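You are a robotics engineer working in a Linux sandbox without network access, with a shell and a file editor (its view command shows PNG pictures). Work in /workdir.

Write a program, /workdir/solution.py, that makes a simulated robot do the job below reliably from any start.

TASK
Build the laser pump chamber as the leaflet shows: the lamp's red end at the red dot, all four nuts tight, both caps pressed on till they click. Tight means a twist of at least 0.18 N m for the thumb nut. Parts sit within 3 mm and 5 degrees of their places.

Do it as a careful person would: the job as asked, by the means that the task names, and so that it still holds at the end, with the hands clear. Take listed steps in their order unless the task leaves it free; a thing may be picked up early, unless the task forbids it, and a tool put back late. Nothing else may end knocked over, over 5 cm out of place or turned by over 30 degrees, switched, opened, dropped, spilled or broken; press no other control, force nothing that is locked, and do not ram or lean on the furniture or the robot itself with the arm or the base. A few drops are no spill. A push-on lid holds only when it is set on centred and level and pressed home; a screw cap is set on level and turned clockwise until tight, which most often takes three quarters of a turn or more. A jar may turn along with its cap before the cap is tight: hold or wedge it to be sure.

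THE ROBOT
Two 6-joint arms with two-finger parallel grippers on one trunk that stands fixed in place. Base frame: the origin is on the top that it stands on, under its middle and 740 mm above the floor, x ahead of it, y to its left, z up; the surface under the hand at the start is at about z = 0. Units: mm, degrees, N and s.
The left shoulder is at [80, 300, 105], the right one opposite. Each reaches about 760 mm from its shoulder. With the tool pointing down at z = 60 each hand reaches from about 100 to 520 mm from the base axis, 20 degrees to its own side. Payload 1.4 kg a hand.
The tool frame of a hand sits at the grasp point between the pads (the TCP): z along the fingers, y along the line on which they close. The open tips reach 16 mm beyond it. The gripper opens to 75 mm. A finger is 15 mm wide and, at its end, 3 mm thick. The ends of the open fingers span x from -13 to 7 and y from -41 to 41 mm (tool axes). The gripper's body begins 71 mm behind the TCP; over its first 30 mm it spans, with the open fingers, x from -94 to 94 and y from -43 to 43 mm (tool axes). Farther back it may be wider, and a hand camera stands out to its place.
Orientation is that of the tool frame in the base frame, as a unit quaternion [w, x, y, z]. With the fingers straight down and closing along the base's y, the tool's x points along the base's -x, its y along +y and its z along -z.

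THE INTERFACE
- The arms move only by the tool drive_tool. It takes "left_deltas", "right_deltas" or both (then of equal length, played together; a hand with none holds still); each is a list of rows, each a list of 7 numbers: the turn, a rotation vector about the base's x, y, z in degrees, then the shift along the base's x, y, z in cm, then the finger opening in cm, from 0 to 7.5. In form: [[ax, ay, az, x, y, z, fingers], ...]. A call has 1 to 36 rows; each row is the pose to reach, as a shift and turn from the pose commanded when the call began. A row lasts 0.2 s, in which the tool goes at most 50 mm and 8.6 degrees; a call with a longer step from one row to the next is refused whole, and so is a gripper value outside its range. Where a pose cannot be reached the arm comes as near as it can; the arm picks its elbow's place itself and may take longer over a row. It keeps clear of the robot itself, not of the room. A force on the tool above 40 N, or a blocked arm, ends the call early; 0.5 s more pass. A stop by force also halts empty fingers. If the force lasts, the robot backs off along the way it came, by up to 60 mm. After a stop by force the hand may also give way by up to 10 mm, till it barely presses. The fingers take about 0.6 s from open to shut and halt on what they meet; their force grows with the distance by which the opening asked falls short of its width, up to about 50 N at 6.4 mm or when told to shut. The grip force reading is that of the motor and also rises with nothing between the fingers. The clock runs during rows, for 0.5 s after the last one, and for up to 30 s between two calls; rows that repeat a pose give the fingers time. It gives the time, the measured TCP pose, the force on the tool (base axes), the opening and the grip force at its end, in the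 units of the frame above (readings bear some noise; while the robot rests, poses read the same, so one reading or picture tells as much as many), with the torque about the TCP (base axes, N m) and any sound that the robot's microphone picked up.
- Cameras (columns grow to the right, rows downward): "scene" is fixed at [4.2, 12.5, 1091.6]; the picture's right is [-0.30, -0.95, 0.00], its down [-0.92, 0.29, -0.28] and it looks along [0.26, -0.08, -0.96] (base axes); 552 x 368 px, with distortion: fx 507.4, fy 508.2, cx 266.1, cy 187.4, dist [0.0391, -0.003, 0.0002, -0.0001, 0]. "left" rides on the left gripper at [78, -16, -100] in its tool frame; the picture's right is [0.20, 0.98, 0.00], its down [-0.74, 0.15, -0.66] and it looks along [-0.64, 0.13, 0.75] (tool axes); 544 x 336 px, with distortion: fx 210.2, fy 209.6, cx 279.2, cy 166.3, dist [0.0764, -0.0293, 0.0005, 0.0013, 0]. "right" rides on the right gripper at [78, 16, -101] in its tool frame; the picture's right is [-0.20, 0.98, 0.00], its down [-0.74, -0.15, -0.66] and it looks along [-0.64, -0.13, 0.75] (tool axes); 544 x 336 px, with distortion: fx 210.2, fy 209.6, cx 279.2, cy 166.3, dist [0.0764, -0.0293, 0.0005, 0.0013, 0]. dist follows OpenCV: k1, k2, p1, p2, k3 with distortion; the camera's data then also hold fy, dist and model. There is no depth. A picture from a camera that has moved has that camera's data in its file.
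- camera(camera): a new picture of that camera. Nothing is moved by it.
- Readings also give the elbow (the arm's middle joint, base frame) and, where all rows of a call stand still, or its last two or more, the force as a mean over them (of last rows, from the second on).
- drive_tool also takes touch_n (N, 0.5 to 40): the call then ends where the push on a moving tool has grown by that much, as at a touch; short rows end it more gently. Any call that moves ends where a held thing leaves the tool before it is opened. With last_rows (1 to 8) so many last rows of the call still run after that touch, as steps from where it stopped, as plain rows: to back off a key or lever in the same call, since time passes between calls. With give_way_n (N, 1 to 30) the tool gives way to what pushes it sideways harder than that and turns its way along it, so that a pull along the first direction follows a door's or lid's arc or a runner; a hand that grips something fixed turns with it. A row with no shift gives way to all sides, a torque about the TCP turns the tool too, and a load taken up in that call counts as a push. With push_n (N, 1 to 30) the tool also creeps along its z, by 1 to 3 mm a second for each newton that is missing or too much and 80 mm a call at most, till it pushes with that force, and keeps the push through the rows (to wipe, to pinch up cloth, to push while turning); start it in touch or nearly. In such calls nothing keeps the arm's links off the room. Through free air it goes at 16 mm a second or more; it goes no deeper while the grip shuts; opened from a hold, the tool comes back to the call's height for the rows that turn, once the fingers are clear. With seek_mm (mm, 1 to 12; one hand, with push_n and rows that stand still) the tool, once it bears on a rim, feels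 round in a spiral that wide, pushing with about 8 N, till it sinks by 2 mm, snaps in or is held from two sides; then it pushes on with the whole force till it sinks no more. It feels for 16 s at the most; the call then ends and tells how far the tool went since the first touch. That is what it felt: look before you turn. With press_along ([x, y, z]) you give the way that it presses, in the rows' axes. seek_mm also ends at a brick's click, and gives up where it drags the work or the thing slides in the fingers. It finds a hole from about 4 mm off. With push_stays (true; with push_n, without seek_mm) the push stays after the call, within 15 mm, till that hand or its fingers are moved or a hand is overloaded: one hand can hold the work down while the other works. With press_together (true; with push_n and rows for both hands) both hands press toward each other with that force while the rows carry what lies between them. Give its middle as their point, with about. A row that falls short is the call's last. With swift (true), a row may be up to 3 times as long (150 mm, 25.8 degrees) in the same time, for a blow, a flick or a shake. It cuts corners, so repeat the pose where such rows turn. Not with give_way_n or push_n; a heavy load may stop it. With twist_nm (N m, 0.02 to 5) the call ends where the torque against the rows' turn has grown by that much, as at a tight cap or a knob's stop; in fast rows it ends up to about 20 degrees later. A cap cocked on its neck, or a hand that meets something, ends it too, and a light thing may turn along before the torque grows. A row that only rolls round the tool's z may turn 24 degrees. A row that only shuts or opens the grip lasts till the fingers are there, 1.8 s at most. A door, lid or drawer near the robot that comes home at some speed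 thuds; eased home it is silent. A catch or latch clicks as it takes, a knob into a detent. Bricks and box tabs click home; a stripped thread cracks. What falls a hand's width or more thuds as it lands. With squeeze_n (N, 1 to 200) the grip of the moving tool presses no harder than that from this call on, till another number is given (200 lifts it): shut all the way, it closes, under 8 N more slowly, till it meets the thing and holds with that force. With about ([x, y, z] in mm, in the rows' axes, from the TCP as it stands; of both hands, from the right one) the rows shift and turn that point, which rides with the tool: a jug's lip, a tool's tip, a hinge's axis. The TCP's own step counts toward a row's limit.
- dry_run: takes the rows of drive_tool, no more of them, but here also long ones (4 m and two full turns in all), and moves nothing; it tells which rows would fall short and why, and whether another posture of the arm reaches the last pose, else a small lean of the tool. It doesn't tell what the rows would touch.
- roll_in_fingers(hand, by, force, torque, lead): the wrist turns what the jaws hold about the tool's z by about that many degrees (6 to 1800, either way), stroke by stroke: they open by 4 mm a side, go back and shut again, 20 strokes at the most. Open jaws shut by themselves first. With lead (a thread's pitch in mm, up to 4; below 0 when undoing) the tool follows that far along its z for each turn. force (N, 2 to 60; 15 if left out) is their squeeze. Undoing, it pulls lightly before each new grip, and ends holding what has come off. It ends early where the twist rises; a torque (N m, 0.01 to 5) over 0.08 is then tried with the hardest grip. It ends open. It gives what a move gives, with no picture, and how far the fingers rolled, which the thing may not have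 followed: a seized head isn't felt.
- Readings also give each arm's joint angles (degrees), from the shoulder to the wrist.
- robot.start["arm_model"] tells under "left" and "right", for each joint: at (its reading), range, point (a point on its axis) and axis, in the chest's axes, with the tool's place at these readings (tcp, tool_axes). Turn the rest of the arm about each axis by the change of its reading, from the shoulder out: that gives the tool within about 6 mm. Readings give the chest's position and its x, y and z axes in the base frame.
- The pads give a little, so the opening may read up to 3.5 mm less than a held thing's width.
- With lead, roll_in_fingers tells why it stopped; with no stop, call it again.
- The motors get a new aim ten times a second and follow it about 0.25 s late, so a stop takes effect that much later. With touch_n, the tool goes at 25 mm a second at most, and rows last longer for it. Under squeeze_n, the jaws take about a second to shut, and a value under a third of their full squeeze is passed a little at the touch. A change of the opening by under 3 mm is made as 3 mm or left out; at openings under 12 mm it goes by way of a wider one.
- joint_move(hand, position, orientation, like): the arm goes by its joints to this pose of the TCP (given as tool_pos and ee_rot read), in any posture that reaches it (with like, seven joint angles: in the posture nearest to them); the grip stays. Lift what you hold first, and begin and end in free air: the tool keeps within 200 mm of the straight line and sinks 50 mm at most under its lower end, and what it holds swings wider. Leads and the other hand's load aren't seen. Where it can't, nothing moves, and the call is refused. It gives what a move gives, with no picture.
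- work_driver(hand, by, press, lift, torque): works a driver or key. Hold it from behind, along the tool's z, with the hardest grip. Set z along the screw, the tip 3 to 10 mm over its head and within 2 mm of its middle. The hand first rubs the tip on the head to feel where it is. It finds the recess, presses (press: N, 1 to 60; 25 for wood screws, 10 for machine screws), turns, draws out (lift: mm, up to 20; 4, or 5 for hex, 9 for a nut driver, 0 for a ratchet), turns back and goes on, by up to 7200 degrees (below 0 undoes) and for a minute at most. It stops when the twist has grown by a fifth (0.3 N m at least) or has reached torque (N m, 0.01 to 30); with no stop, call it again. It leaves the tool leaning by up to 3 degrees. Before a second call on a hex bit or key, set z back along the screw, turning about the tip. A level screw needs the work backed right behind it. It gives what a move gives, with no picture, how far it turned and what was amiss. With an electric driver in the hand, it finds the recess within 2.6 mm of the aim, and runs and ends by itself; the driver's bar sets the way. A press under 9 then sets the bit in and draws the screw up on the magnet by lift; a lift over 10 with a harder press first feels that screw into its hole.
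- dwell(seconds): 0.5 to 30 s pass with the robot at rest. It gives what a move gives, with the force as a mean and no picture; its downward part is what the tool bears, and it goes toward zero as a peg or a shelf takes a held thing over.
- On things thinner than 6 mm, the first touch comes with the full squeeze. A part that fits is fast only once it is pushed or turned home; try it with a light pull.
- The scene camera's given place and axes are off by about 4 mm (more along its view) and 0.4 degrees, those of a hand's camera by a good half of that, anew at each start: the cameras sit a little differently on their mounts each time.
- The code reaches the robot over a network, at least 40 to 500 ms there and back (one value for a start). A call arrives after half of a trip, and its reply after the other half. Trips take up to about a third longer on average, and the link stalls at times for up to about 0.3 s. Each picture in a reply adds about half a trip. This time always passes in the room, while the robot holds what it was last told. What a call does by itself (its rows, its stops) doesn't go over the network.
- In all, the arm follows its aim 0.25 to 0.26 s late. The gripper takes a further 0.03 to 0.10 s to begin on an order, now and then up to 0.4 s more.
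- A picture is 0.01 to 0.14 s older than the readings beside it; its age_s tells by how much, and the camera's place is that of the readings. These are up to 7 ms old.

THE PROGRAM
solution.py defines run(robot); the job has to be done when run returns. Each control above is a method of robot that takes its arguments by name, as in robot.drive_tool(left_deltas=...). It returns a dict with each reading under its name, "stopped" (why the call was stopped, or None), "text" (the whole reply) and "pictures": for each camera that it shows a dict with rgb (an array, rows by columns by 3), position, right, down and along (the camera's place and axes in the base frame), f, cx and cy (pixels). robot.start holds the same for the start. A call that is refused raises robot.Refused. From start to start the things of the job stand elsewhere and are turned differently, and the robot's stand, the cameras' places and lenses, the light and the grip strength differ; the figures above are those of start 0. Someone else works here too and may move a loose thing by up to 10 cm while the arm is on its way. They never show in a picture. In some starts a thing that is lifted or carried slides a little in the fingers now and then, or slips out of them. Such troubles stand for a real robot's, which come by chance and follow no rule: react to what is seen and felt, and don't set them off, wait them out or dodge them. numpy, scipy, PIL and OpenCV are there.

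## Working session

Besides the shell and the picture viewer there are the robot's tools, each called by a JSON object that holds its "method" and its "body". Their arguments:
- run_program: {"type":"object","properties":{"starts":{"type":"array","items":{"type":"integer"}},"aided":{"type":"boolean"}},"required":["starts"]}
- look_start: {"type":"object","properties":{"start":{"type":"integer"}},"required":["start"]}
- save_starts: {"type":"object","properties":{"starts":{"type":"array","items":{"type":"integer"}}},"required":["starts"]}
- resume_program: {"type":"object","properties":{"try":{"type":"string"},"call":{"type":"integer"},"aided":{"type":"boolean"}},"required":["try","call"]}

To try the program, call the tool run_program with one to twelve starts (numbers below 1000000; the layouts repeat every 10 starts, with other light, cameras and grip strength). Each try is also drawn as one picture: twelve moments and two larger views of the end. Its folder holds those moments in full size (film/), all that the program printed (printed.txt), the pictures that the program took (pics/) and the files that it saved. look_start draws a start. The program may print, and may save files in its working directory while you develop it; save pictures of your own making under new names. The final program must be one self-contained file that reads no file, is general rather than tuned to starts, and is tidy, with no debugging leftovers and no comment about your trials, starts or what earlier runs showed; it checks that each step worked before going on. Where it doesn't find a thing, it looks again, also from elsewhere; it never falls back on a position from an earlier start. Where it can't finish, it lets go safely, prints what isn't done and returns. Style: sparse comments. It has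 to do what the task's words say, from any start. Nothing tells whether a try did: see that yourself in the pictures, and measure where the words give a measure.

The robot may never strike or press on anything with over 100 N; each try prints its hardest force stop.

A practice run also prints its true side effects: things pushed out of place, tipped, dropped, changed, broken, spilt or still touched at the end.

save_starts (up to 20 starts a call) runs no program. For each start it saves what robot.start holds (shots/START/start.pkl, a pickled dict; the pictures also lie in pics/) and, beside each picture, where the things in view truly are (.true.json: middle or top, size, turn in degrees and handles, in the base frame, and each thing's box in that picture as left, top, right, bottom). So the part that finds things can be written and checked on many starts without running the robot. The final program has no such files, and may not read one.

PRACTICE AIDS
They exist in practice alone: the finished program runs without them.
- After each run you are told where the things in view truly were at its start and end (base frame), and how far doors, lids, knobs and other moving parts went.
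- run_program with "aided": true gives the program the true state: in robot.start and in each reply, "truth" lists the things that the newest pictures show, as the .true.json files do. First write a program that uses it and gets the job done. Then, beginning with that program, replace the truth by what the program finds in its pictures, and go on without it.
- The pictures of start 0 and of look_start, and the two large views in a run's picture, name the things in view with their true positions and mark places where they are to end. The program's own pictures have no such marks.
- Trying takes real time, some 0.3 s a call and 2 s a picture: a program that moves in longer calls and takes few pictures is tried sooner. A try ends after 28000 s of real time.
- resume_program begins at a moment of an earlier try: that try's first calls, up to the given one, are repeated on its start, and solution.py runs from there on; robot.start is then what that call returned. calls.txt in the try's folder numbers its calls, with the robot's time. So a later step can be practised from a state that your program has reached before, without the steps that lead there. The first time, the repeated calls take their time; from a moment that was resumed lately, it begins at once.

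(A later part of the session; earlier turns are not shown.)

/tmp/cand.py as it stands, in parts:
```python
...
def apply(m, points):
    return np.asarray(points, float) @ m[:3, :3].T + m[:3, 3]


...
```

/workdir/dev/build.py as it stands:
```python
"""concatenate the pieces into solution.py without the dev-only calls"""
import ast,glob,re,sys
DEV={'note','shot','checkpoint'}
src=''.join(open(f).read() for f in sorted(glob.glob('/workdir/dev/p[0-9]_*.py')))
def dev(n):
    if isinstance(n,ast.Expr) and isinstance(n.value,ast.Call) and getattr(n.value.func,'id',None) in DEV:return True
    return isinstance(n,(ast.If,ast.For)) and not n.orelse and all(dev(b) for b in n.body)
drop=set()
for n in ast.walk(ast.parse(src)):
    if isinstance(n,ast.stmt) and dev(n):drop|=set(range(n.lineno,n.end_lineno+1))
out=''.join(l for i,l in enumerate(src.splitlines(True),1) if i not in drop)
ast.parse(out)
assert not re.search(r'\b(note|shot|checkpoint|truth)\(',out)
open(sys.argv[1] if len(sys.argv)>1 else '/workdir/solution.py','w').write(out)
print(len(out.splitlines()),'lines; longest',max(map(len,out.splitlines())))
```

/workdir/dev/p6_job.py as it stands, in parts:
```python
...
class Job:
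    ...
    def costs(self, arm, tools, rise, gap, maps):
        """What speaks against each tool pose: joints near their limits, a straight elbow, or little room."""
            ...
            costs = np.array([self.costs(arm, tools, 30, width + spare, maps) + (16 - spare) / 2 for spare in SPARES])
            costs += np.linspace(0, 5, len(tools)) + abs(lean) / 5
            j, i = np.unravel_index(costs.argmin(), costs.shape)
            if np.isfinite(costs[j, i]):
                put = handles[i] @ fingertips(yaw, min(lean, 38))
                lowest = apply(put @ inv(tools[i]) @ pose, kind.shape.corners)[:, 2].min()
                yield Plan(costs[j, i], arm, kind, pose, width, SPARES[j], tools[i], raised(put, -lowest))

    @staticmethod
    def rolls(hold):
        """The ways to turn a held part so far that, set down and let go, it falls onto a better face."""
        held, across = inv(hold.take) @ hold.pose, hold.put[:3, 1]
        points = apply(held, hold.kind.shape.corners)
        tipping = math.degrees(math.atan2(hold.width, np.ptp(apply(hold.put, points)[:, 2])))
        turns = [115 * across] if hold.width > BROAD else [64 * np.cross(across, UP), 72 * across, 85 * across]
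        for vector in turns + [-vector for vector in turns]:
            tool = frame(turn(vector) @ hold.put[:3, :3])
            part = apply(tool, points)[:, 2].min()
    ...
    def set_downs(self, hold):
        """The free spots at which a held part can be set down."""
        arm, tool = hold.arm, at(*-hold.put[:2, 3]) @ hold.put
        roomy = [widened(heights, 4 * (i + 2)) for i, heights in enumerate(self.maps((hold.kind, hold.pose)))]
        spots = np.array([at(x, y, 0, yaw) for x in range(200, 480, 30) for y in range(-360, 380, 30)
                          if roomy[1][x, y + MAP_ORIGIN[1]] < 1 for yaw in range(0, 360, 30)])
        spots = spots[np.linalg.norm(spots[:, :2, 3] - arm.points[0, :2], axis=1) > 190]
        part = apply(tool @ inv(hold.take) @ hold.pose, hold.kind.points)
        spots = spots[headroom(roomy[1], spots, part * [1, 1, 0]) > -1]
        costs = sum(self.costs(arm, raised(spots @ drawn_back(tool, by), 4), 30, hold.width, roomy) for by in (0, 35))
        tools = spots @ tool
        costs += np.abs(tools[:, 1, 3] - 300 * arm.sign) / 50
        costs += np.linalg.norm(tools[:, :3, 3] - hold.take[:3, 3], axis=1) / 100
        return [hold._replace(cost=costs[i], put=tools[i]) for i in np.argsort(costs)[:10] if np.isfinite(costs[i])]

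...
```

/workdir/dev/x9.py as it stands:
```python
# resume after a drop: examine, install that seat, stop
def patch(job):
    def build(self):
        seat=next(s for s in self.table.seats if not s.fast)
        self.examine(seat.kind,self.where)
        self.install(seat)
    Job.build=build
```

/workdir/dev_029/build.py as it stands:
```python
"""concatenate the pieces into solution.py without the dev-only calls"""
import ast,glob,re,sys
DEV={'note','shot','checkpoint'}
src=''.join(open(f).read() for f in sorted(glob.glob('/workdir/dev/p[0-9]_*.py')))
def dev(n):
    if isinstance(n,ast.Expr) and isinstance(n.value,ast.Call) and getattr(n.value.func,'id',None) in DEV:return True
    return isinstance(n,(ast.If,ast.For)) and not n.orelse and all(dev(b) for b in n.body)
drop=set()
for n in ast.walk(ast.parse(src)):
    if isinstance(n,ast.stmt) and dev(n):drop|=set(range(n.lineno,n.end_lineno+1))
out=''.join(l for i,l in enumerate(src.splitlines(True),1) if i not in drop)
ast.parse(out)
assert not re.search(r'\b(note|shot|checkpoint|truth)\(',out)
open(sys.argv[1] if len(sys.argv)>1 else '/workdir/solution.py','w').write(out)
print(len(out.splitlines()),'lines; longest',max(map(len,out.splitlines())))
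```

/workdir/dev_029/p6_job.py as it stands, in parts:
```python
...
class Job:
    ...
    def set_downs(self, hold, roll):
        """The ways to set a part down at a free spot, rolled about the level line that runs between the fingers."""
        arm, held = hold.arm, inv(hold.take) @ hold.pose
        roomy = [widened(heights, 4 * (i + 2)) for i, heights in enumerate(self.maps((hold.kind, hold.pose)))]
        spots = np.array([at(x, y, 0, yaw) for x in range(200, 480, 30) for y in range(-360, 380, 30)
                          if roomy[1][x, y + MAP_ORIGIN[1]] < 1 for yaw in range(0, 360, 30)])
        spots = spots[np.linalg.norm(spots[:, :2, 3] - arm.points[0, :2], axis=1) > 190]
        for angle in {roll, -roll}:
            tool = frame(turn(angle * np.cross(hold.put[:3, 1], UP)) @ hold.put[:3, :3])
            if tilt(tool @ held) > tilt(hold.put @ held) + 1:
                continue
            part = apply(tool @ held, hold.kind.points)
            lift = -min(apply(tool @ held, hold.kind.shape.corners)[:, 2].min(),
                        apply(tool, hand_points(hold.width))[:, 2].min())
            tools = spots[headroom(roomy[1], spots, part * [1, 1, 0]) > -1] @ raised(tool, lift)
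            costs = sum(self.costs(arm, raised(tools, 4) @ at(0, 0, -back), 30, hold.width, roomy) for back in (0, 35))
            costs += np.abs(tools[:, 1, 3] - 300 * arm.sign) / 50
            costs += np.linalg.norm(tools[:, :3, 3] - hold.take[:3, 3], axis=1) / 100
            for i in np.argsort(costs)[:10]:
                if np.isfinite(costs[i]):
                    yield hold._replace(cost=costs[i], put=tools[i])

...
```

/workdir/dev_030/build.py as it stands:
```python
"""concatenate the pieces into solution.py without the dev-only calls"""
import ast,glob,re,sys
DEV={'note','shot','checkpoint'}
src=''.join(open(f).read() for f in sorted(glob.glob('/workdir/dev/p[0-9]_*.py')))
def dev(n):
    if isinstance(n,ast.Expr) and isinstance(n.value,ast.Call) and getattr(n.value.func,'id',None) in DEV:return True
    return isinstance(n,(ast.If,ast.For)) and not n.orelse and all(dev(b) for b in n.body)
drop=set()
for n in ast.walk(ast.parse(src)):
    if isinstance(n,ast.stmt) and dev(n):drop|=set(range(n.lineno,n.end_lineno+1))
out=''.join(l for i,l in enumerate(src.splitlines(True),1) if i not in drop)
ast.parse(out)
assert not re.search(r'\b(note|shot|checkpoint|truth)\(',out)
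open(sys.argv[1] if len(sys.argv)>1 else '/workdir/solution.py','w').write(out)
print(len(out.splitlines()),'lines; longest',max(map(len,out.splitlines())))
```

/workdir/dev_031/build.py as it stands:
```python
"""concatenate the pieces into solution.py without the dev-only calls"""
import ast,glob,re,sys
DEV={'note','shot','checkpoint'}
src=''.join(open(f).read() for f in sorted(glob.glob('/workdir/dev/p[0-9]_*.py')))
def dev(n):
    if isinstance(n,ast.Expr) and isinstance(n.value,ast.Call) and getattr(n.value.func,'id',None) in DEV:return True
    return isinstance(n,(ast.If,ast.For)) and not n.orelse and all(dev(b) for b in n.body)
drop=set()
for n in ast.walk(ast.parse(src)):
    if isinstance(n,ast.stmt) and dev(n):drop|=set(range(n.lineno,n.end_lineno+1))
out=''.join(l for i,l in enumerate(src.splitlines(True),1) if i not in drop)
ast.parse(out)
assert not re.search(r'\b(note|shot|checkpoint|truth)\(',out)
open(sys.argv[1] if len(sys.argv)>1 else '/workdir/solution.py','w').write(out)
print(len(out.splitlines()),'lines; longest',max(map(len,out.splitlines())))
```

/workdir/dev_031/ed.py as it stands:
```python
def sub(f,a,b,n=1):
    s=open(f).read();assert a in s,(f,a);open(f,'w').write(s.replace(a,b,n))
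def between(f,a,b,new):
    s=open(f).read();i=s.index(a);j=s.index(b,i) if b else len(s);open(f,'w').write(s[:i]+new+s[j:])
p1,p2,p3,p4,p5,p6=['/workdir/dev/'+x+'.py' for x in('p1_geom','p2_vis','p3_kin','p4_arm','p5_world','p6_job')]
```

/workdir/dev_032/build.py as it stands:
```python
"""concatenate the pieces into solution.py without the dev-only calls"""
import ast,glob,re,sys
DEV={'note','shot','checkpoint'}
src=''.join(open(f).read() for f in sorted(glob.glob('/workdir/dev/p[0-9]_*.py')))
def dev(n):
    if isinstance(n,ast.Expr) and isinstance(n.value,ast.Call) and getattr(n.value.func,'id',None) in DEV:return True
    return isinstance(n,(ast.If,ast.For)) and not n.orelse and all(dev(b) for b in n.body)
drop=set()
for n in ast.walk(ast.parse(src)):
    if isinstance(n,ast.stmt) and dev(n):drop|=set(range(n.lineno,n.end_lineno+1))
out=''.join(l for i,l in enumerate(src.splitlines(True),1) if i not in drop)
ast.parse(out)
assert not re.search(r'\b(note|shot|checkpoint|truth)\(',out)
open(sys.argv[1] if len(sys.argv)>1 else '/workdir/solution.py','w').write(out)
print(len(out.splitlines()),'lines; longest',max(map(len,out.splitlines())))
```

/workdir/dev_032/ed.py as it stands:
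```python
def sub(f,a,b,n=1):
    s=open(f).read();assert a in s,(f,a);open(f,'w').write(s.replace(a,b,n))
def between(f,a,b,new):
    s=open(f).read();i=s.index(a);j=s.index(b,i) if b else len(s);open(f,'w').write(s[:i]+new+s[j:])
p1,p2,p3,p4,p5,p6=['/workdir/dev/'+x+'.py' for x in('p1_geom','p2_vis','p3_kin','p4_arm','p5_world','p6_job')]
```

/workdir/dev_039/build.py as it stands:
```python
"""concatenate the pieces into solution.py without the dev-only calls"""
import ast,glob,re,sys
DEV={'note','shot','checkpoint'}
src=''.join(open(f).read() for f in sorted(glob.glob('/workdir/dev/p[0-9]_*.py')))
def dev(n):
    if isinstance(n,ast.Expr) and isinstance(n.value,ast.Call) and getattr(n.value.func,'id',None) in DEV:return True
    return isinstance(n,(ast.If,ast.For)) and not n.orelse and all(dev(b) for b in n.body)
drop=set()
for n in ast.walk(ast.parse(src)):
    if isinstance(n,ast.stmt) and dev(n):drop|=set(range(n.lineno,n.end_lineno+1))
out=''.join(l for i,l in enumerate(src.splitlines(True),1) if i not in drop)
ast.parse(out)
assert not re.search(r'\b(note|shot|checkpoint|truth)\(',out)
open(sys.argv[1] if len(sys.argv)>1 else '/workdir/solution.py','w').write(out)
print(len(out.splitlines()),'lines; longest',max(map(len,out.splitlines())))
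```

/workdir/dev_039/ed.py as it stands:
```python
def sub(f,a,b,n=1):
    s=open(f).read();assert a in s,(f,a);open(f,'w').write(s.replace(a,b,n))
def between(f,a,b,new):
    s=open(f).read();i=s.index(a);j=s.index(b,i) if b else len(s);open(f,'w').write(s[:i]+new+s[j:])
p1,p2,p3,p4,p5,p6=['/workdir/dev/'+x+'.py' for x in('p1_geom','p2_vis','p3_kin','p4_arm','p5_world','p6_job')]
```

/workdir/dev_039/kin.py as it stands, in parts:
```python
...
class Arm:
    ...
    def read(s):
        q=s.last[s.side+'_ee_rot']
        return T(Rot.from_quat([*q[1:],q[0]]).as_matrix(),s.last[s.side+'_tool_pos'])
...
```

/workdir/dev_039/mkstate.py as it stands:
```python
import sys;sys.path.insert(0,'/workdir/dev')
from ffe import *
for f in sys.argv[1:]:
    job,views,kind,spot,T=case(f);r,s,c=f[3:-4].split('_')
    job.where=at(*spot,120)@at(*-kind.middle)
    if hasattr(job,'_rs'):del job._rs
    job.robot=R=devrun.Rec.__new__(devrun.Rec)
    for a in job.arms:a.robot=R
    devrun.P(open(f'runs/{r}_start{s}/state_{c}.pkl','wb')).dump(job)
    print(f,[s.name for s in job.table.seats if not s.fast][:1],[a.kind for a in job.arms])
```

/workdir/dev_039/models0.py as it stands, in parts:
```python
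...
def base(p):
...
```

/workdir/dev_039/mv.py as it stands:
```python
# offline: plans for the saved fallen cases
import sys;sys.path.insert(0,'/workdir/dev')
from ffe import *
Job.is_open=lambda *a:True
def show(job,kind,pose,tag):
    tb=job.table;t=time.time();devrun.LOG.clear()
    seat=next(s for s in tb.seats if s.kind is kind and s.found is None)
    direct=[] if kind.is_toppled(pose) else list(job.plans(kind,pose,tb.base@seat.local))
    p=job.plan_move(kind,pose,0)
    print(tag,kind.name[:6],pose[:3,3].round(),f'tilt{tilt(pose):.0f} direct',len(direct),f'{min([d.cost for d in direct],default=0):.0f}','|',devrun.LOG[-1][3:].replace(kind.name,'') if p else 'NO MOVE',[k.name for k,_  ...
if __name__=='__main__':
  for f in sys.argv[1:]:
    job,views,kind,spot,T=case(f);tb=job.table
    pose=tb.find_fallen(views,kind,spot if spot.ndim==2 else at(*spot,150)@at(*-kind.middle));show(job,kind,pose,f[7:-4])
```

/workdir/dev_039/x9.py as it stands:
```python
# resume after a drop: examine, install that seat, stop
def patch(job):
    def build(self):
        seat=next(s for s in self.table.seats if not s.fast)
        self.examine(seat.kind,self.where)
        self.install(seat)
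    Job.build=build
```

```bash
cd /workdir && export OMP_NUM_THREADS=1; awk '/CHECKPOINT/{n++} n==5' runs/039_start118/notes.txt | grep -E "fallen" | head -3 | cut -c1-80; N=$(awk '/CHECKPOINT/{n++} n==5' runs/039_start118/notes.txt | grep -E "fallen" | head -1 | cut -d' ' -f1 | tr -d '#'); python3 dev/grab3.py runs/039_start118 $N; cat > /tmp/e6.py <<'EOF'
exec(open('/workdir/dev/ed.py').read())
sub(p6,"""        part = apply(tool @ inv(hold.take) @ hold.pose, hold.kind.points)
""","""        part = apply(tool @ held, hold.kind.points)
""")
sub(p6,"arm, tool = hold.arm, at(*-hold.put[:2, 3]) @ hold.put","arm, tool, held = hold.arm, at(*-hold.put[:2, 3]) @ hold.put, inv(hold.take) @ hold.pose")
sub(p6,"""        return [hold._replace(cost=costs[i], put=tools[i])""","""        if len(hold.kind.spins) == 1:  # best the way round in which it is built in
            costs += 4 * (1 - (tools @ held)[:, :3, 1] @ self.table.base[:3, 1])
        return [hold._replace(cost=costs[i], put=tools[i])""")
sub('/workdir/dev/mkstate.py',"job.where=at(*spot,120)@at(*-kind.middle)","job.where=spot if spot.ndim==2 else at(*spot,120)@at(*-kind.middle)")
EOF
python3 /tmp/e6.py; python3 dev/mv.py ff/039_118_$N.pkl ff/027_65_169.pkl ff/027_67_235.pkl ff/029_60_204.pkl ff/029_65_177.pkl; python3 dev/mkstate.py ff/039_118_$N.pkl; ./sol.sh 039_start118 $N "'/workdir/dev/x9.py'"; cat solution.py
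```

```text
#157 fallen 183 [np.float32(19.0), np.float32(18.0)] ['(7.04 0.55 [328.9 218.7 1
#163 fallen 123 [np.float32(4.0), np.float32(18.0)] ['(8.58 0.52 [329.1 218.9 18
#188 fallen 123 [np.float32(20.0)] ['(4.27 0.43 [224.3 197.0 8.7] 0.39)', '(4.27
Trouble with the lamp: the lamp slipped out of the fingers.
039_start118 157 lamp
118_157 lamp [329. 219.  19.] tilt0 direct 0 0 | plan  4.94 left 16 0.13 [0.0 36.0 11.0] 74.82 60.00 [260.0 360.0 19.3] 0.00 [] 4s
65_169 lamp [269. 190.  19.] tilt3 direct 9 6 | plan  3.80 left 16 2.97 [0.0 18.0 11.0] 63.32 90.00 [410.0 300.0 19.3] 0.00 [] 3s
67_235 lamp [296. 239.  18.] tilt4 direct 7 5 | plan  4.16 left 16 3.58 [0.0 18.0 11.0] -90.18 -60.00 [410.0 240.0 19.3] 0.00 [] 3s
60_204 lamp [293. 291.  19.] tilt1 direct 16 3 | plan  4.42 left 16 0.66 [0.0 0.0 11.0] 67.46 60.00 [260.0 360.0 19.3] 0.00 [] 4s
65_177 lamp [323.  57.  31.] tilt16 direct 29 5 | plan  4.79 left 16 15.59 [0.0 0.0 11.0] -92.84 -90.00 [410.0 300.0 19.3] 0.00 [] 3s
ff/039_118_157.pkl ['lamp'] [None, None]
import sys;sys.path.insert(0,'/workdir/dev')
import devrun
def run(robot):devrun.main(robot,'/workdir/dev/x9.py',('039_start118',157))
```

{"method": "resume_program", "body": {"try": "039_start118", "call": 157, "aided": true}}

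```text
start 118: the program ran to its end; ended at 562 s after 62 calls; force stops 0; side effects: none; picture: runs/040_start118/film.png
truly, at the start (base frame, mm): tube saddle middle [206.0, -105.0, 12.0], turned -109.0 degrees; tube clamp middle [349.0, -267.0, 9.0], turned -113.0 degrees; tube saddle middle [235.0, -182.0, 12.0], turned -101.0 degrees; tube clamp middle [335.0, -345.0, 9.0], turned -122.0 degrees; flat reflector middle [449.0, 198.0, 7.0], turned 28.0 degrees; arched reflector middle [461.0, 327.0, 15.0], turned 5.0 degrees; laser rod middle [339.0, 270.0, 20.0], turned -104.0 degrees; arc lamp middle [292.0, 281.0, 20.0], turned -104.0 degrees; chamber cover middle [471.0, -267.0, 13.0], turned -90.0 degrees; thumb nut middle [496.0, 6.0, 8.0], turned -105.0 degrees; thumb nut middle [437.0, -11.0, 8.0], turned -92.0 degrees; thumb nut middle [468.0, -58.0, 8.0], turned -82.0 degrees; thumb nut middle [353.0, -170.0, 8.0], turned -58.0 degrees; blue port cap middle [434.0, 41.0, 11.0], turned -105.0 degrees; orange port cap middle [442.0, 112.0, 11.0], turned -99.0 degrees; tube rest middle [316.0, 275.0, 10.0], turned -104.0 degrees
truly, at the end (base frame, mm): tube saddle middle [333.0, 53.0, 32.0], turned -90.0 degrees; tube clamp middle [349.0, -267.0, 9.0], turned -113.0 degrees; tube saddle middle [333.0, -53.0, 32.0], turned -90.0 degrees; tube clamp middle [335.0, -345.0, 9.0], turned -122.0 degrees; flat reflector middle [333.0, 0.0, 27.0], turned -90.0 degrees; arched reflector middle [461.0, 327.0, 15.0], turned 5.0 degrees; laser rod middle [346.0, -1.0, 44.0], turned 90.0 degrees; arc lamp middle [320.0, 0.0, 44.0], turned -90.0 degrees; chamber cover middle [471.0, -267.0, 13.0], turned -90.0 degrees; thumb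 nut middle [496.0, 6.0, 8.0], turned -105.0 degrees; thumb nut middle [437.0, -11.0, 8.0], turned -92.0 degrees; thumb nut middle [468.0, -58.0, 8.0], turned -82.0 degrees; thumb nut middle [353.0, -170.0, 8.0], turned -58.0 degrees; blue port cap middle [434.0, 41.0, 11.0], turned -105.0 degrees; orange port cap middle [442.0, 112.0, 11.0], turned -99.0 degrees; tube rest middle [312.0, 276.0, 10.0], turned -105.0 degrees
Not done: arched reflector, right clamp, left clamp, cover, far right thumb nut, near left thumb nut, far left thumb nut, near right thumb nut, blue cap, orange cap.
```

```bash
cd /workdir && grep -E "plan|PRINT|lies|PLACED|EVENT|Error" runs/040_start118/notes.txt | cut -c1-170
```

```text
#169   lies [328.8 218.8 19.0] 0.01 Terr[7.8 1.8 -0.0]y-104t42
#171 plan lamp 4.94 left 16 0.01 [0.0 36.0 11.0] 74.90 60.00 [260.0 360.0 19.3] 0.00
#186 EVENT None None True
#192 EVENT None None True
#193   lies [243.3 325.0 10.0] 0.03 Terr[8.3 4.0 1.0]y-118t26
#194 plan lamp 9.24 left 16 7.97 [0.0 7.8 11.6] -119.22 -90.89 [324.9 9.1 55.3] 8.00
#214 PLACED lamp 0.71 [0.8 -0.5 -4.6 1.3 -0.0 0.1] T[320.0 0.0 44.0]y-90t27
#219 PRINT Not done: arched reflector, right clamp, left clamp, cover, far right thumb nut, near left thumb nut, far left thumb nut, near right thumb nut, blue cap, orang
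```

```bash
cd /workdir && python3 dev/build.py && cp solution.py cand_041.py && rm -rf dev_041 && cp -r dev dev_041 && python3 -c "
import ast,builtins,symtable
src=open('solution.py').read();G={};exec(src,G)
names={n.id for n in ast.walk(ast.parse(src)) if isinstance(n,ast.Name) and isinstance(n.ctx,ast.Load)}
attrs={n.attr for n in ast.walk(ast.parse(src)) if isinstance(n,ast.Attribute)}
def walk(t):
    for s in t.get_symbols():
        if s.is_global() and s.is_referenced() and s.get_name() not in G and not hasattr(builtins,s.get_name()):print('undefined',s.get_name())
        if t.get_type()=='function' and s.is_local() and not s.is_referenced() and not s.get_name().startswith(('_','.')) and not any(s.get_name() in [x.get_name() for x in c.get_symbols()] for c in t.get_children()):print('unused local',t.get_name(),s.get_name())
    for c in t.get_children():walk(c)
walk(symtable.symtable(src,'s','exec'))
print('unused',[k for k in G if k not in names and not k.startswith('__')],[n.name for n in ast.walk(ast.parse(src)) if isinstance(n,ast.FunctionDef) and n.name not in names|attrs and not n.name.startswith('__')])
"
```

```text
1818 lines; longest 125
undefined x
undefined y
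undefined e
undefined colour
unused local line n1
unused local line n2
unused local ring centre
unused local ring radius
unused local ring rim
unused local girdle z
unused local girdle radius
unused local bar_shape level
unused local bar_shape sign
unused local bar_shape first
unused local hand_solids gap
unused local hand_solids levels
unused local hand_solids e
unused local cloud spacing
unused local cloud v
unused local cloud w
unused local handles x
unused local handles y
unused local handles slides
unused local handles height
unused local handles yaw
unused local align pose
unused local search score
unused local search place
unused local fit camera
unused local fit i
unused local fit points
unused local wrist_room heights
unused local wrist_room ball
unused local drive start
unused local rub pose
unused local poses kind
unused local forget kind
unused local forget pose
unused local masked y
unused local find_fallen alike
unused local find_fallen levels
unused local colour box
unused local colour m
unused local look_round z
unused local maps heights
unused local plans index
unused local plans point
unused local plans yaw
unused local holds maps
unused local check_hold self
unused local press_on self
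unused local stroke nut
unused local torque_up self
unused local torque_up t
unused local let_go self
unused ['run'] ['run']
```

```bash
cd /workdir && python3 - <<'EOF'
exec(open('/workdir/dev/ed.py').read())
for n in('check_hold','press_on','torque_up','let_go'):sub(p6,f"    def {n}(self, ",f"    @staticmethod\n    def {n}(")
EOF
python3 dev/build.py && cp solution.py cand_041.py && rm -rf dev_041 && cp -r dev dev_041 && python3 - <<'EOF'
import ast
t=ast.parse(open('/workdir/solution.py').read())
for f in ast.walk(t):
    if isinstance(f,ast.FunctionDef) and any(getattr(d,'id','')=='staticmethod' for d in f.decorator_list):
        print(f.name,any(isinstance(n,ast.Name) and n.id=='self' for n in ast.walk(f)),end='; ')
EOF
md5sum solution.py
```

```text
1822 lines; longest 125
spokes False; colour_fits False; rolls False; check_hold False; press_on False; torque_up False; let_go False; fa841ae91fb15748283f9917dc9b6bbd  solution.py
```

{"method": "run_program", "body": {"starts": [125,126,127,128,129,130,131,132,133,134]}}

```text
start 125: the program ran to its end; ended at 1795 s after 731 calls; force stops 0; side effects: none; picture: runs/041_start125/film.png
truly, at the start (base frame, mm): tube saddle middle [187.0, -206.0, 12.0], turned -98.0 degrees; tube clamp middle [242.0, -333.0, 9.0], turned -83.0 degrees; tube saddle middle [314.0, -238.0, 12.0], turned -65.0 degrees; tube clamp middle [318.0, -404.0, 9.0], turned -88.0 degrees; flat reflector middle [436.0, 147.0, 7.0], turned 0.0 degrees; arched reflector middle [517.0, 225.0, 15.0], turned -10.0 degrees; laser rod middle [313.0, 214.0, 20.0], turned -117.0 degrees; arc lamp middle [270.0, 235.0, 20.0], turned -117.0 degrees; chamber cover middle [451.0, -302.0, 13.0], turned -93.0 degrees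; thumb nut middle [491.0, -91.0, 8.0], turned -106.0 degrees; thumb nut middle [462.0, -17.0, 8.0], turned -118.0 degrees; thumb nut middle [432.0, -95.0, 8.0], turned -75.0 degrees; thumb nut middle [440.0, -201.0, 8.0], turned -117.0 degrees; blue port cap middle [454.0, 69.0, 11.0], turned -120.0 degrees; orange port cap middle [503.0, 57.0, 11.0], turned -94.0 degrees; tube rest middle [292.0, 224.0, 10.0], turned -117.0 degrees
truly, at the end (base frame, mm): tube saddle middle [333.0, 5.0, 32.0], turned -90.0 degrees; tube clamp middle [333.0, -105.0, 53.0], turned -90.0 degrees; tube saddle middle [333.0, -104.0, 32.0], turned -90.0 degrees; tube clamp middle [333.0, 4.0, 53.0], turned -90.0 degrees; laser rod middle [346.0, -51.0, 44.0], turned 90.0 degrees; arc lamp middle [320.0, -51.0, 44.0], turned -90.0 degrees; chamber cover middle [332.0, -51.0, 75.0], turned -90.0 degrees; thumb nut middle [369.0, 4.0, 77.0], turned -67.0 degrees; thumb nut middle [297.0, -104.0, 77.0], turned 20.0 degrees; thumb nut middle [297.0, 4.0, 77.0], turned 40.0 degrees; thumb nut middle [369.0, -104.0, 77.0], turned -80.0 degrees; blue port cap middle [363.0, 57.0, 32.0], turned -165.0 degrees; orange port cap middle [363.0, -157.0, 32.0], turned -123.0 degrees; tube rest middle [291.0, 225.0, 10.0], turned -117.0 degrees; push knob middle [333.0, 500.0, 9.0], turned -90.0 degrees; push knob middle [283.0, 500.0, 9.0], turned -90.0 degrees
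The pump chamber is built.

start 126: the program ran to its end; ended at 1755 s after 780 calls; force stops 0; side effects: none; picture: runs/041_start126/film.png
truly, at the start (base frame, mm): tube saddle middle [320.0, -170.0, 12.0], turned -93.0 degrees; tube clamp middle [295.0, -278.0, 9.0], turned -85.0 degrees; tube saddle middle [210.0, -212.0, 12.0], turned -124.0 degrees; tube clamp middle [367.0, -342.0, 9.0], turned -71.0 degrees; flat reflector middle [446.0, 197.0, 7.0], turned -6.0 degrees; arched reflector middle [473.0, 306.0, 15.0], turned 25.0 degrees; laser rod middle [349.0, 215.0, 20.0], turned -93.0 degrees; arc lamp middle [301.0, 217.0, 20.0], turned -93.0 degrees; chamber cover middle [437.0, -233.0, 13.0], turned -89.0 degrees; thumb nut middle [450.0, 51.0, 8.0], turned -85.0 degrees; thumb nut middle [467.0, -2.0, 8.0], turned -56.0 degrees; thumb nut middle [477.0, -83.0, 8.0], turned -68.0 degrees; thumb nut middle [434.0, -134.0, 8.0], turned -99.0 degrees; blue port cap middle [449.0, 110.0, 11.0], turned -83.0 degrees; orange port cap middle [491.0, 75.0, 11.0], turned -79.0 degrees; tube rest middle [325.0, 216.0, 10.0], turned -93.0 degrees
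truly, at the end (base frame, mm): tube saddle middle [334.0, -54.0, 32.0], turned -90.0 degrees; tube clamp middle [334.0, -55.0, 53.0], turned -90.0 degrees; tube saddle middle [333.0, 55.0, 32.0], turned -90.0 degrees; flat reflector middle [333.0, 0.0, 27.0], turned -90.0 degrees; laser rod middle [346.0, -1.0, 44.0], turned -90.0 degrees; arc lamp middle [320.0, 0.0, 44.0], turned -90.0 degrees; chamber cover middle [333.0, 0.0, 75.0], turned -90.0 degrees; thumb nut middle [297.0, 54.0, 77.0], turned -76.0 degrees; thumb nut middle [369.0, 54.0, 77.0], turned 6.0 degrees; thumb nut middle [297.0, -54.0, 77.0], turned 54.0 degrees; thumb nut middle [369.0, -54.0, 77.0], turned -47.0 degrees; blue port cap middle [363.0, 107.0, 32.0], turned -54.0 degrees; orange port cap middle [363.0, -107.0, 32.0], turned -49.0 degrees; tube rest middle [325.0, 216.0, 10.0], turned -93.0 degrees; relay middle [493.0, 550.0, 16.0], turned -90.0 degrees; pump chamber leaflet middle [623.0, -23.0, 133.0], turned -89.0 degrees
The pump chamber is built.

start 127: the program ran to its end; ended at 1796 s after 728 calls; force stops 0; side effects: none; picture: runs/041_start127/film.png
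truly, at the start (base frame, mm): tube saddle middle [312.0, -180.0, 12.0], turned -81.0 degrees; tube clamp middle [291.0, -273.0, 9.0], turned -88.0 degrees; tube saddle middle [268.0, -238.0, 12.0], turned -90.0 degrees; tube clamp middle [385.0, -353.0, 9.0], turned -110.0 degrees; flat reflector middle [420.0, 181.0, 7.0], turned -24.0 degrees; arched reflector middle [447.0, 324.0, 15.0], turned 13.0 degrees; laser rod middle [326.0, 286.0, 20.0], turned -90.0 degrees; arc lamp middle [278.0, 286.0, 20.0], turned -90.0 degrees; chamber cover middle [449.0, -236.0, 13.0], turned -88.0 degrees; thumb nut middle [484.0, 56.0, 8.0], turned -69.0 degrees; thumb nut middle [423.0, 6.0, 8.0], turned -92.0 degrees; thumb nut middle [471.0, -9.0, 8.0], turned -124.0 degrees; thumb nut middle [469.0, -77.0, 8.0], turned -97.0 degrees; blue port cap middle [421.0, 71.0, 11.0], turned -97.0 degrees; orange port cap middle [486.0, 103.0, 11.0], turned -81.0 degrees; tube rest middle [303.0, 286.0, 10.0], turned -90.0 degrees
truly, at the end (base frame, mm): tube saddle middle [332.0, -54.0, 32.0], turned -90.0 degrees; tube clamp middle [333.0, -54.0, 53.0], turned -90.0 degrees; tube saddle middle [333.0, 54.0, 32.0], turned -90.0 degrees; laser rod middle [345.0, -1.0, 44.0], turned -90.0 degrees; arc lamp middle [320.0, 0.0, 44.0], turned -90.0 degrees; chamber cover middle [332.0, 0.0, 75.0], turned -90.0 degrees; thumb nut middle [297.0, 54.0, 77.0], turned -27.0 degrees; thumb nut middle [369.0, 54.0, 77.0], turned -81.0 degrees; thumb nut middle [297.0, -54.0, 77.0], turned -113.0 degrees; thumb nut middle [369.0, -54.0, 77.0], turned -56.0 degrees; blue port cap middle [363.0, 107.0, 32.0], turned -61.0 degrees; orange port cap middle [363.0, -107.0, 32.0], turned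 -79.0 degrees; tube rest middle [304.0, 286.0, 10.0], turned -91.0 degrees; push knob middle [333.0, 550.0, 9.0], turned -90.0 degrees; push knob middle [383.0, 550.0, 9.0], turned -90.0 degrees; push knob middle [433.0, 550.0, 9.0], turned -90.0 degrees
Trouble with the left saddle: the saddle is not where it was.
Trouble with the far left thumb nut: the thumb nut did not come between the fingers.
The pump chamber is built.

start 128: the program ran to its end; ended at 1817 s after 749 calls; force stops 0; side effects: none; picture: runs/041_start128/film.png
truly, at the start (base frame, mm): tube saddle middle [206.0, -105.0, 12.0], turned -109.0 degrees; tube clamp middle [349.0, -267.0, 9.0], turned -113.0 degrees; tube saddle middle [235.0, -182.0, 12.0], turned -101.0 degrees; tube clamp middle [335.0, -345.0, 9.0], turned -122.0 degrees; flat reflector middle [449.0, 198.0, 7.0], turned 28.0 degrees; arched reflector middle [461.0, 327.0, 15.0], turned 5.0 degrees; laser rod middle [339.0, 270.0, 20.0], turned -104.0 degrees; arc lamp middle [292.0, 281.0, 20.0], turned -104.0 degrees; chamber cover middle [471.0, -267.0, 13.0], turned -90.0 degrees; thumb nut middle [496.0, 6.0, 8.0], turned -105.0 degrees; thumb nut middle [437.0, -11.0, 8.0], turned -92.0 degrees; thumb nut middle [468.0, -58.0, 8.0], turned -82.0 degrees; thumb nut middle [353.0, -170.0, 8.0], turned -58.0 degrees; blue port cap middle [434.0, 41.0, 11.0], turned -105.0 degrees; orange port cap middle [442.0, 112.0, 11.0], turned -99.0 degrees; tube rest middle [316.0, 275.0, 10.0], turned -104.0 degrees
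truly, at the end (base frame, mm): tube saddle middle [334.0, 54.0, 32.0], turned -90.0 degrees; tube clamp middle [333.0, -55.0, 53.0], turned -90.0 degrees; tube saddle middle [333.0, -54.0, 32.0], turned -90.0 degrees; laser rod middle [346.0, -1.0, 44.0], turned 90.0 degrees; arc lamp middle [320.0, 0.0, 44.0], turned -90.0 degrees; chamber cover middle [332.0, -1.0, 75.0], turned -90.0 degrees; thumb nut middle [369.0, 54.0, 77.0], turned -44.0 degrees; thumb nut middle [297.0, 54.0, 77.0], turned 159.0 degrees; thumb nut middle [297.0, -54.0, 77.0], turned 46.0 degrees; thumb nut middle [369.0, -54.0, 77.0], turned -17.0 degrees; blue port cap middle [363.0, 107.0, 32.0], turned -74.0 degrees; orange port cap middle [363.0, -107.0, 32.0], turned -69.0 degrees; tube rest middle [316.0, 275.0, 10.0], turned -103.0 degrees
Trouble with the laser rod: the laser rod has slid in the fingers.
The pump chamber is built.

start 129: the program ran to its end; ended at 2068 s after 762 calls; force stops 0; side effects: none; picture: runs/041_start129/film.png
truly, at the start (base frame, mm): tube saddle middle [357.0, -171.0, 12.0], turned -89.0 degrees; tube clamp middle [229.0, -139.0, 9.0], turned -101.0 degrees; tube saddle middle [215.0, -216.0, 12.0], turned -102.0 degrees; tube clamp middle [281.0, -339.0, 9.0], turned -97.0 degrees; flat reflector middle [459.0, 193.0, 7.0], turned -31.0 degrees; arched reflector middle [468.0, 321.0, 15.0], turned -38.0 degrees; laser rod middle [347.0, 280.0, 20.0], turned -86.0 degrees; arc lamp middle [299.0, 277.0, 20.0], turned -86.0 degrees; chamber cover middle [455.0, -291.0, 13.0], turned -85.0 degrees; thumb nut middle [493.0, -30.0, 8.0], turned -87.0 degrees; thumb nut middle [449.0, 48.0, 8.0], turned -121.0 degrees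; thumb nut middle [486.0, -76.0, 8.0], turned -105.0 degrees; thumb nut middle [434.0, -87.0, 8.0], turned -70.0 degrees; blue port cap middle [353.0, 164.0, 11.0], turned -92.0 degrees; orange port cap middle [496.0, 120.0, 11.0], turned -96.0 degrees; tube rest middle [324.0, 279.0, 10.0], turned -86.0 degrees
truly, at the end (base frame, mm): tube saddle middle [333.0, 55.0, 32.0], turned -90.0 degrees; tube clamp middle [333.0, 54.0, 53.0], turned -90.0 degrees; tube saddle middle [333.0, -54.0, 32.0], turned -90.0 degrees; tube clamp middle [333.0, -54.0, 53.0], turned -90.0 degrees; flat reflector middle [333.0, 0.0, 27.0], turned -90.0 degrees; laser rod middle [346.0, -1.0, 44.0], turned -90.0 degrees; arc lamp middle [320.0, 0.0, 44.0], turned -90.0 degrees; chamber cover middle [332.0, 0.0, 75.0], turned -90.0 degrees; thumb nut middle [297.0, -54.0, 77.0], turned -46.0 degrees; thumb nut middle [297.0, 54.0, 77.0], turned 162.0 degrees; thumb nut middle [369.0, 54.0, 77.0], turned -70.0 degrees; thumb nut middle [369.0, -54.0, 77.0], turned -31.0 degrees; blue port cap middle [363.0, 107.0, 32.0], turned -63.0 degrees; orange port cap middle [363.0, -107.0, 32.0], turned -65.0 degrees; tube rest middle [324.0, 279.0, 10.0], turned -86.0 degrees
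The pump chamber is built.

start 130: the program ran to its end; ended at 2644 s after 1009 calls; force stops 0; side effects: none; picture: runs/041_start130/film.png
truly, at the start (base frame, mm): tube saddle middle [202.0, -166.0, 12.0], turned -84.0 degrees; tube clamp middle [298.0, -282.0, 9.0], turned -78.0 degrees; tube saddle middle [279.0, -215.0, 12.0], turned -84.0 degrees; tube clamp middle [265.0, -351.0, 9.0], turned -87.0 degrees; flat reflector middle [442.0, 209.0, 7.0], turned -14.0 degrees; arched reflector middle [441.0, 345.0, 15.0], turned -6.0 degrees; laser rod middle [331.0, 272.0, 20.0], turned -111.0 degrees; arc lamp middle [286.0, 289.0, 20.0], turned -111.0 degrees; chamber cover middle [449.0, -284.0, 13.0], turned -91.0 degrees; thumb nut middle [451.0, 44.0, 8.0], turned -65.0 degrees; thumb nut middle [485.0, -23.0, 8.0], turned -90.0 degrees; thumb nut middle [365.0, -160.0, 8.0], turned -78.0 degrees; thumb nut middle [422.0, -155.0, 8.0], turned -119.0 degrees; blue port cap middle [448.0, 90.0, 11.0], turned -98.0 degrees; orange port cap middle [443.0, 134.0, 11.0], turned -112.0 degrees; tube rest middle [309.0, 281.0, 10.0], turned -111.0 degrees
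truly, at the end (base frame, mm): tube saddle middle [333.0, 54.0, 32.0], turned -90.0 degrees; tube saddle middle [333.0, -54.0, 32.0], turned -90.0 degrees; tube clamp middle [333.0, -54.0, 53.0], turned -90.0 degrees; laser rod middle [346.0, 0.0, 44.0], turned 90.0 degrees; arc lamp middle [320.0, -1.0, 44.0], turned -90.0 degrees; chamber cover middle [333.0, -1.0, 75.0], turned -90.0 degrees; thumb nut middle [297.0, 54.0, 77.0], turned -57.0 degrees; thumb nut middle [297.0, -54.0, 77.0], turned -70.0 degrees; thumb nut middle [369.0, 54.0, 77.0], turned -42.0 degrees; thumb nut middle [369.0, -54.0, 77.0], turned -65.0 degrees; blue port cap middle [363.0, 107.0, 32.0], turned 6.0 degrees; orange port cap middle [363.0, -107.0, 32.0], turned -99.0 degrees; tube rest middle [307.0, 281.0, 10.0], turned -112.0 degrees; pump chamber leaflet middle [625.0, 9.0, 133.0], turned -89.0 degrees
Trouble with the right clamp: the clamp slipped out of the fingers.
Trouble with the left clamp: the clamp slipped out of the fingers.
Trouble with the left clamp: the clamp does not come to lie as it should.
Trouble with the left clamp: the clamp cannot be gripped where it seems to lie.
Trouble with the cover: the cover slipped out of the fingers.
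The pump chamber is built.

start 131: the program ran to its end; ended at 1959 s after 856 calls; force stops 0; side effects: none; picture: runs/041_start131/film.png
truly, at the start (base frame, mm): tube saddle middle [288.0, -216.0, 12.0], turned -84.0 degrees; tube clamp middle [289.0, -325.0, 9.0], turned -94.0 degrees; tube saddle middle [254.0, -273.0, 12.0], turned -111.0 degrees; tube clamp middle [258.0, -400.0, 9.0], turned -68.0 degrees; flat reflector middle [437.0, 137.0, 7.0], turned 3.0 degrees; arched reflector middle [530.0, 231.0, 15.0], turned -9.0 degrees; laser rod middle [304.0, 209.0, 20.0], turned -108.0 degrees; arc lamp middle [259.0, 224.0, 20.0], turned -108.0 degrees; chamber cover middle [449.0, -347.0, 13.0], turned -106.0 degrees; thumb nut middle [460.0, -18.0, 8.0], turned -95.0 degrees; thumb nut middle [440.0, -71.0, 8.0], turned -102.0 degrees; thumb nut middle [478.0, -129.0, 8.0], turned -79.0 degrees; thumb nut middle [437.0, -205.0, 8.0], turned -104.0 degrees; blue port cap middle [456.0, 51.0, 11.0], turned -84.0 degrees; orange port cap middle [492.0, 27.0, 11.0], turned -101.0 degrees; tube rest middle [282.0, 216.0, 10.0], turned -108.0 degrees
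truly, at the end (base frame, mm): tube saddle middle [333.0, 4.0, 32.0], turned -90.0 degrees; tube clamp middle [333.0, -104.0, 53.0], turned -90.0 degrees; tube saddle middle [333.0, -105.0, 32.0], turned -90.0 degrees; tube clamp middle [333.0, 4.0, 53.0], turned -90.0 degrees; flat reflector middle [333.0, -50.0, 27.0], turned -90.0 degrees; arched reflector middle [333.0, -50.0, 46.0], turned -90.0 degrees; laser rod middle [346.0, -50.0, 44.0], turned -90.0 degrees; arc lamp middle [320.0, -51.0, 44.0], turned -90.0 degrees; chamber cover middle [334.0, -51.0, 75.0], turned -90.0 degrees; thumb nut middle [460.0, -18.0, 8.0], turned -95.0 degrees; thumb nut middle [369.0, 4.0, 77.0], turned -86.0 degrees; thumb nut middle [297.0, 4.0, 77.0], turned 42.0 degrees; thumb nut middle [369.0, -104.0, 77.0], turned -3.0 degrees; blue port cap middle [456.0, 51.0, 11.0], turned -84.0 degrees; orange port cap middle [492.0, 27.0, 11.0], turned -101.0 degrees; tube rest middle [283.0, 216.0, 10.0], turned -108.0 degrees
Trouble with the near left thumb nut: the thumb nut slipped out of the fingers.
Trouble with the near left thumb nut: the thumb nut is not where it was.
Trouble with the far left thumb nut: the fingers did not close on the thumb nut.
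Trouble with the far left thumb nut: the fingers did not close on the thumb nut.
Trouble with the far left thumb nut: the thumb nut is not where it was.
Trouble with the near right thumb nut: the thumb nut cannot be gripped where it seems to lie.
Trouble with the near right thumb nut: the thumb nut is not where it was.
Trouble with the near right thumb nut: the thumb nut cannot be gripped where it seems to lie.
Trouble with the near right thumb nut: the fingers did not close on the thumb nut.
Trouble with the near right thumb nut: the fingers did not close on the thumb nut.
Trouble with the near right thumb nut: the fingers did not close on the thumb nut.
Trouble with the near right thumb nut: the fingers did not close on the thumb nut.
Trouble with the near right thumb nut: the thumb nut cannot be gripped where it seems to lie.
Trouble with the near right thumb nut: the fingers did not close on the thumb nut.
Not done: near right thumb nut, blue cap, orange cap.

start 132: the program ran to its end; ended at 1737 s after 750 calls; force stops 0; side effects: none; picture: runs/041_start132/film.png
truly, at the start (base frame, mm): tube saddle middle [297.0, -221.0, 12.0], turned -92.0 degrees; tube clamp middle [425.0, -228.0, 9.0], turned -107.0 degrees; tube saddle middle [264.0, -285.0, 12.0], turned -90.0 degrees; tube clamp middle [344.0, -345.0, 9.0], turned -82.0 degrees; flat reflector middle [454.0, 124.0, 7.0], turned -1.0 degrees; arched reflector middle [348.0, 282.0, 15.0], turned 7.0 degrees; laser rod middle [227.0, 99.0, 20.0], turned -97.0 degrees; arc lamp middle [179.0, 105.0, 20.0], turned -97.0 degrees; chamber cover middle [464.0, -337.0, 13.0], turned -87.0 degrees; thumb nut middle [452.0, 15.0, 8.0], turned -70.0 degrees; thumb nut middle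 [462.0, -47.0, 8.0], turned -96.0 degrees; thumb nut middle [452.0, -108.0, 8.0], turned -124.0 degrees; thumb nut middle [495.0, -159.0, 8.0], turned -70.0 degrees; blue port cap middle [351.0, 141.0, 11.0], turned -69.0 degrees; orange port cap middle [499.0, 59.0, 11.0], turned -110.0 degrees; push knob middle [383.0, 500.0, 9.0], turned -90.0 degrees
truly, at the end (base frame, mm): tube saddle middle [333.0, 5.0, 32.0], turned -90.0 degrees; tube clamp middle [333.0, 4.0, 53.0], turned -90.0 degrees; tube saddle middle [333.0, -104.0, 32.0], turned -90.0 degrees; tube clamp middle [332.0, -105.0, 53.0], turned -90.0 degrees; flat reflector middle [333.0, -50.0, 27.0], turned -90.0 degrees; laser rod middle [346.0, -51.0, 44.0], turned -90.0 degrees; arc lamp middle [320.0, -50.0, 44.0], turned -90.0 degrees; chamber cover middle [332.0, -51.0, 75.0], turned -90.0 degrees; thumb nut middle [297.0, -104.0, 77.0], turned 111.0 degrees; thumb nut middle [369.0, 4.0, 77.0], turned -87.0 degrees; thumb nut middle [369.0, -104.0, 77.0], turned -85.0 degrees; thumb nut middle [297.0, 4.0, 77.0], turned 1.0 degrees; blue port cap middle [363.0, 57.0, 32.0], turned -40.0 degrees; orange port cap middle [363.0, -157.0, 32.0], turned -156.0 degrees; push knob middle [383.0, 500.0, 9.0], turned -90.0 degrees; relay middle [493.0, 500.0, 16.0], turned -90.0 degrees
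The pump chamber is built.

start 133: the program ran to its end; ended at 1658 s after 705 calls; force stops 0; side effects: none; picture: runs/041_start133/film.png
truly, at the start (base frame, mm): tube saddle middle [203.0, -182.0, 12.0], turned -92.0 degrees; tube clamp middle [254.0, -247.0, 9.0], turned -91.0 degrees; tube saddle middle [335.0, -167.0, 12.0], turned -99.0 degrees; tube clamp middle [260.0, -315.0, 9.0], turned -84.0 degrees; flat reflector middle [440.0, 180.0, 7.0], turned 0.0 degrees; arched reflector middle [467.0, 283.0, 15.0], turned 29.0 degrees; laser rod middle [329.0, 296.0, 20.0], turned -74.0 degrees; arc lamp middle [283.0, 283.0, 20.0], turned -74.0 degrees; chamber cover middle [444.0, -307.0, 13.0], turned -104.0 degrees; thumb nut middle [452.0, 48.0, 8.0], turned -88.0 degrees; thumb nut middle [492.0, 3.0, 8.0], turned -103.0 degrees; thumb nut middle [428.0, -85.0, 8.0], turned -79.0 degrees; thumb nut middle [441.0, -150.0, 8.0], turned -81.0 degrees; blue port cap middle [421.0, 112.0, 11.0], turned -103.0 degrees; orange port cap middle [484.0, 122.0, 11.0], turned -94.0 degrees; tube rest middle [307.0, 290.0, 10.0], turned -74.0 degrees
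truly, at the end (base frame, mm): tube saddle middle [333.0, -55.0, 32.0], turned -90.0 degrees; tube clamp middle [254.0, -247.0, 9.0], turned -91.0 degrees; tube saddle middle [334.0, 55.0, 32.0], turned -90.0 degrees; tube clamp middle [260.0, -315.0, 9.0], turned -84.0 degrees; flat reflector middle [326.0, 2.0, 29.0], turned -90.0 degrees; arched reflector middle [461.0, 288.0, 15.0], turned 31.0 degrees; laser rod middle [346.0, 0.0, 44.0], turned -90.0 degrees; arc lamp middle [321.0, 0.0, 44.0], turned -90.0 degrees; chamber cover middle [444.0, -307.0, 13.0], turned -104.0 degrees; thumb nut middle [452.0, 48.0, 8.0], turned -88.0 degrees; thumb nut middle [492.0, 3.0, 8.0], turned -103.0 degrees; thumb nut middle [428.0, -85.0, 8.0], turned -79.0 degrees; thumb nut middle [441.0, -150.0, 8.0], turned -81.0 degrees; orange port cap middle [484.0, 122.0, 11.0], turned -94.0 degrees; tube rest middle [306.0, 290.0, 10.0], turned -74.0 degrees; push knob middle [333.0, 550.0, 9.0], turned -90.0 degrees
Trouble with the arched reflector: the arched reflector does not go into its seat.
Trouble with the arched reflector: the arched reflector does not go into its seat.
Trouble with the arched reflector: the arched reflector does not go into its seat.
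Trouble with the arched reflector: the arched reflector does not go into its seat.
Trouble with the arched reflector: the arched reflector does not go into its seat.
Trouble with the arched reflector: the arched reflector does not go into its seat.
Trouble with the arched reflector: the arched reflector does not go into its seat.
Trouble with the arched reflector: the arched reflector does not go into its seat.
Trouble with the arched reflector: the arched reflector does not go into its seat.
Not done: arched reflector, right clamp, left clamp, cover, far right thumb nut, near left thumb nut, far left thumb nut, near right thumb nut, blue cap, orange cap.

start 134: the program ran to its end; ended at 1814 s after 812 calls; force stops 0; side effects: none; picture: runs/041_start134/film.png
truly, at the start (base frame, mm): tube saddle middle [351.0, -218.0, 12.0], turned -78.0 degrees; tube clamp middle [353.0, -285.0, 9.0], turned -119.0 degrees; tube saddle middle [221.0, -204.0, 12.0], turned -102.0 degrees; tube clamp middle [339.0, -387.0, 9.0], turned -125.0 degrees; flat reflector middle [450.0, 139.0, 7.0], turned 15.0 degrees; arched reflector middle [450.0, 241.0, 15.0], turned 1.0 degrees; laser rod middle [315.0, 233.0, 20.0], turned -115.0 degrees; arc lamp middle [272.0, 253.0, 20.0], turned -115.0 degrees; chamber cover middle [463.0, -335.0, 13.0], turned -90.0 degrees; thumb nut middle [447.0, 7.0, 8.0], turned -75.0 degrees; thumb nut middle [490.0, -48.0, 8.0], turned -117.0 degrees; thumb nut middle [493.0, -95.0, 8.0], turned -80.0 degrees; thumb nut middle [465.0, -206.0, 8.0], turned -115.0 degrees; blue port cap middle [490.0, 15.0, 11.0], turned -76.0 degrees; orange port cap middle [436.0, 65.0, 11.0], turned -104.0 degrees; tube rest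 middle [294.0, 242.0, 10.0], turned -115.0 degrees
truly, at the end (base frame, mm): tube saddle middle [334.0, -104.0, 32.0], turned -90.0 degrees; tube clamp middle [333.0, 4.0, 53.0], turned -90.0 degrees; tube saddle middle [334.0, 5.0, 32.0], turned -90.0 degrees; tube clamp middle [333.0, -105.0, 53.0], turned -90.0 degrees; laser rod middle [346.0, -51.0, 44.0], turned 90.0 degrees; arc lamp middle [320.0, -50.0, 44.0], turned -90.0 degrees; chamber cover middle [333.0, -51.0, 75.0], turned -90.0 degrees; thumb nut middle [369.0, 4.0, 77.0], turned -53.0 degrees; thumb nut middle [297.0, -104.0, 77.0], turned -97.0 degrees; thumb nut middle [297.0, 4.0, 77.0], turned -43.0 degrees; thumb nut middle [369.0, -104.0, 77.0], turned -62.0 degrees; blue port cap middle [363.0, 57.0, 32.0], turned -136.0 degrees; orange port cap middle [363.0, -157.0, 32.0], turned 179.0 degrees; tube rest middle [294.0, 242.0, 10.0], turned -115.0 degrees; push knob middle [333.0, 500.0, 9.0], turned -90.0 degrees; push knob middle [283.0, 500.0, 9.0], turned -90.0 degrees
Trouble with the right clamp: the clamp is not where it was.
The pump chamber is built.
```

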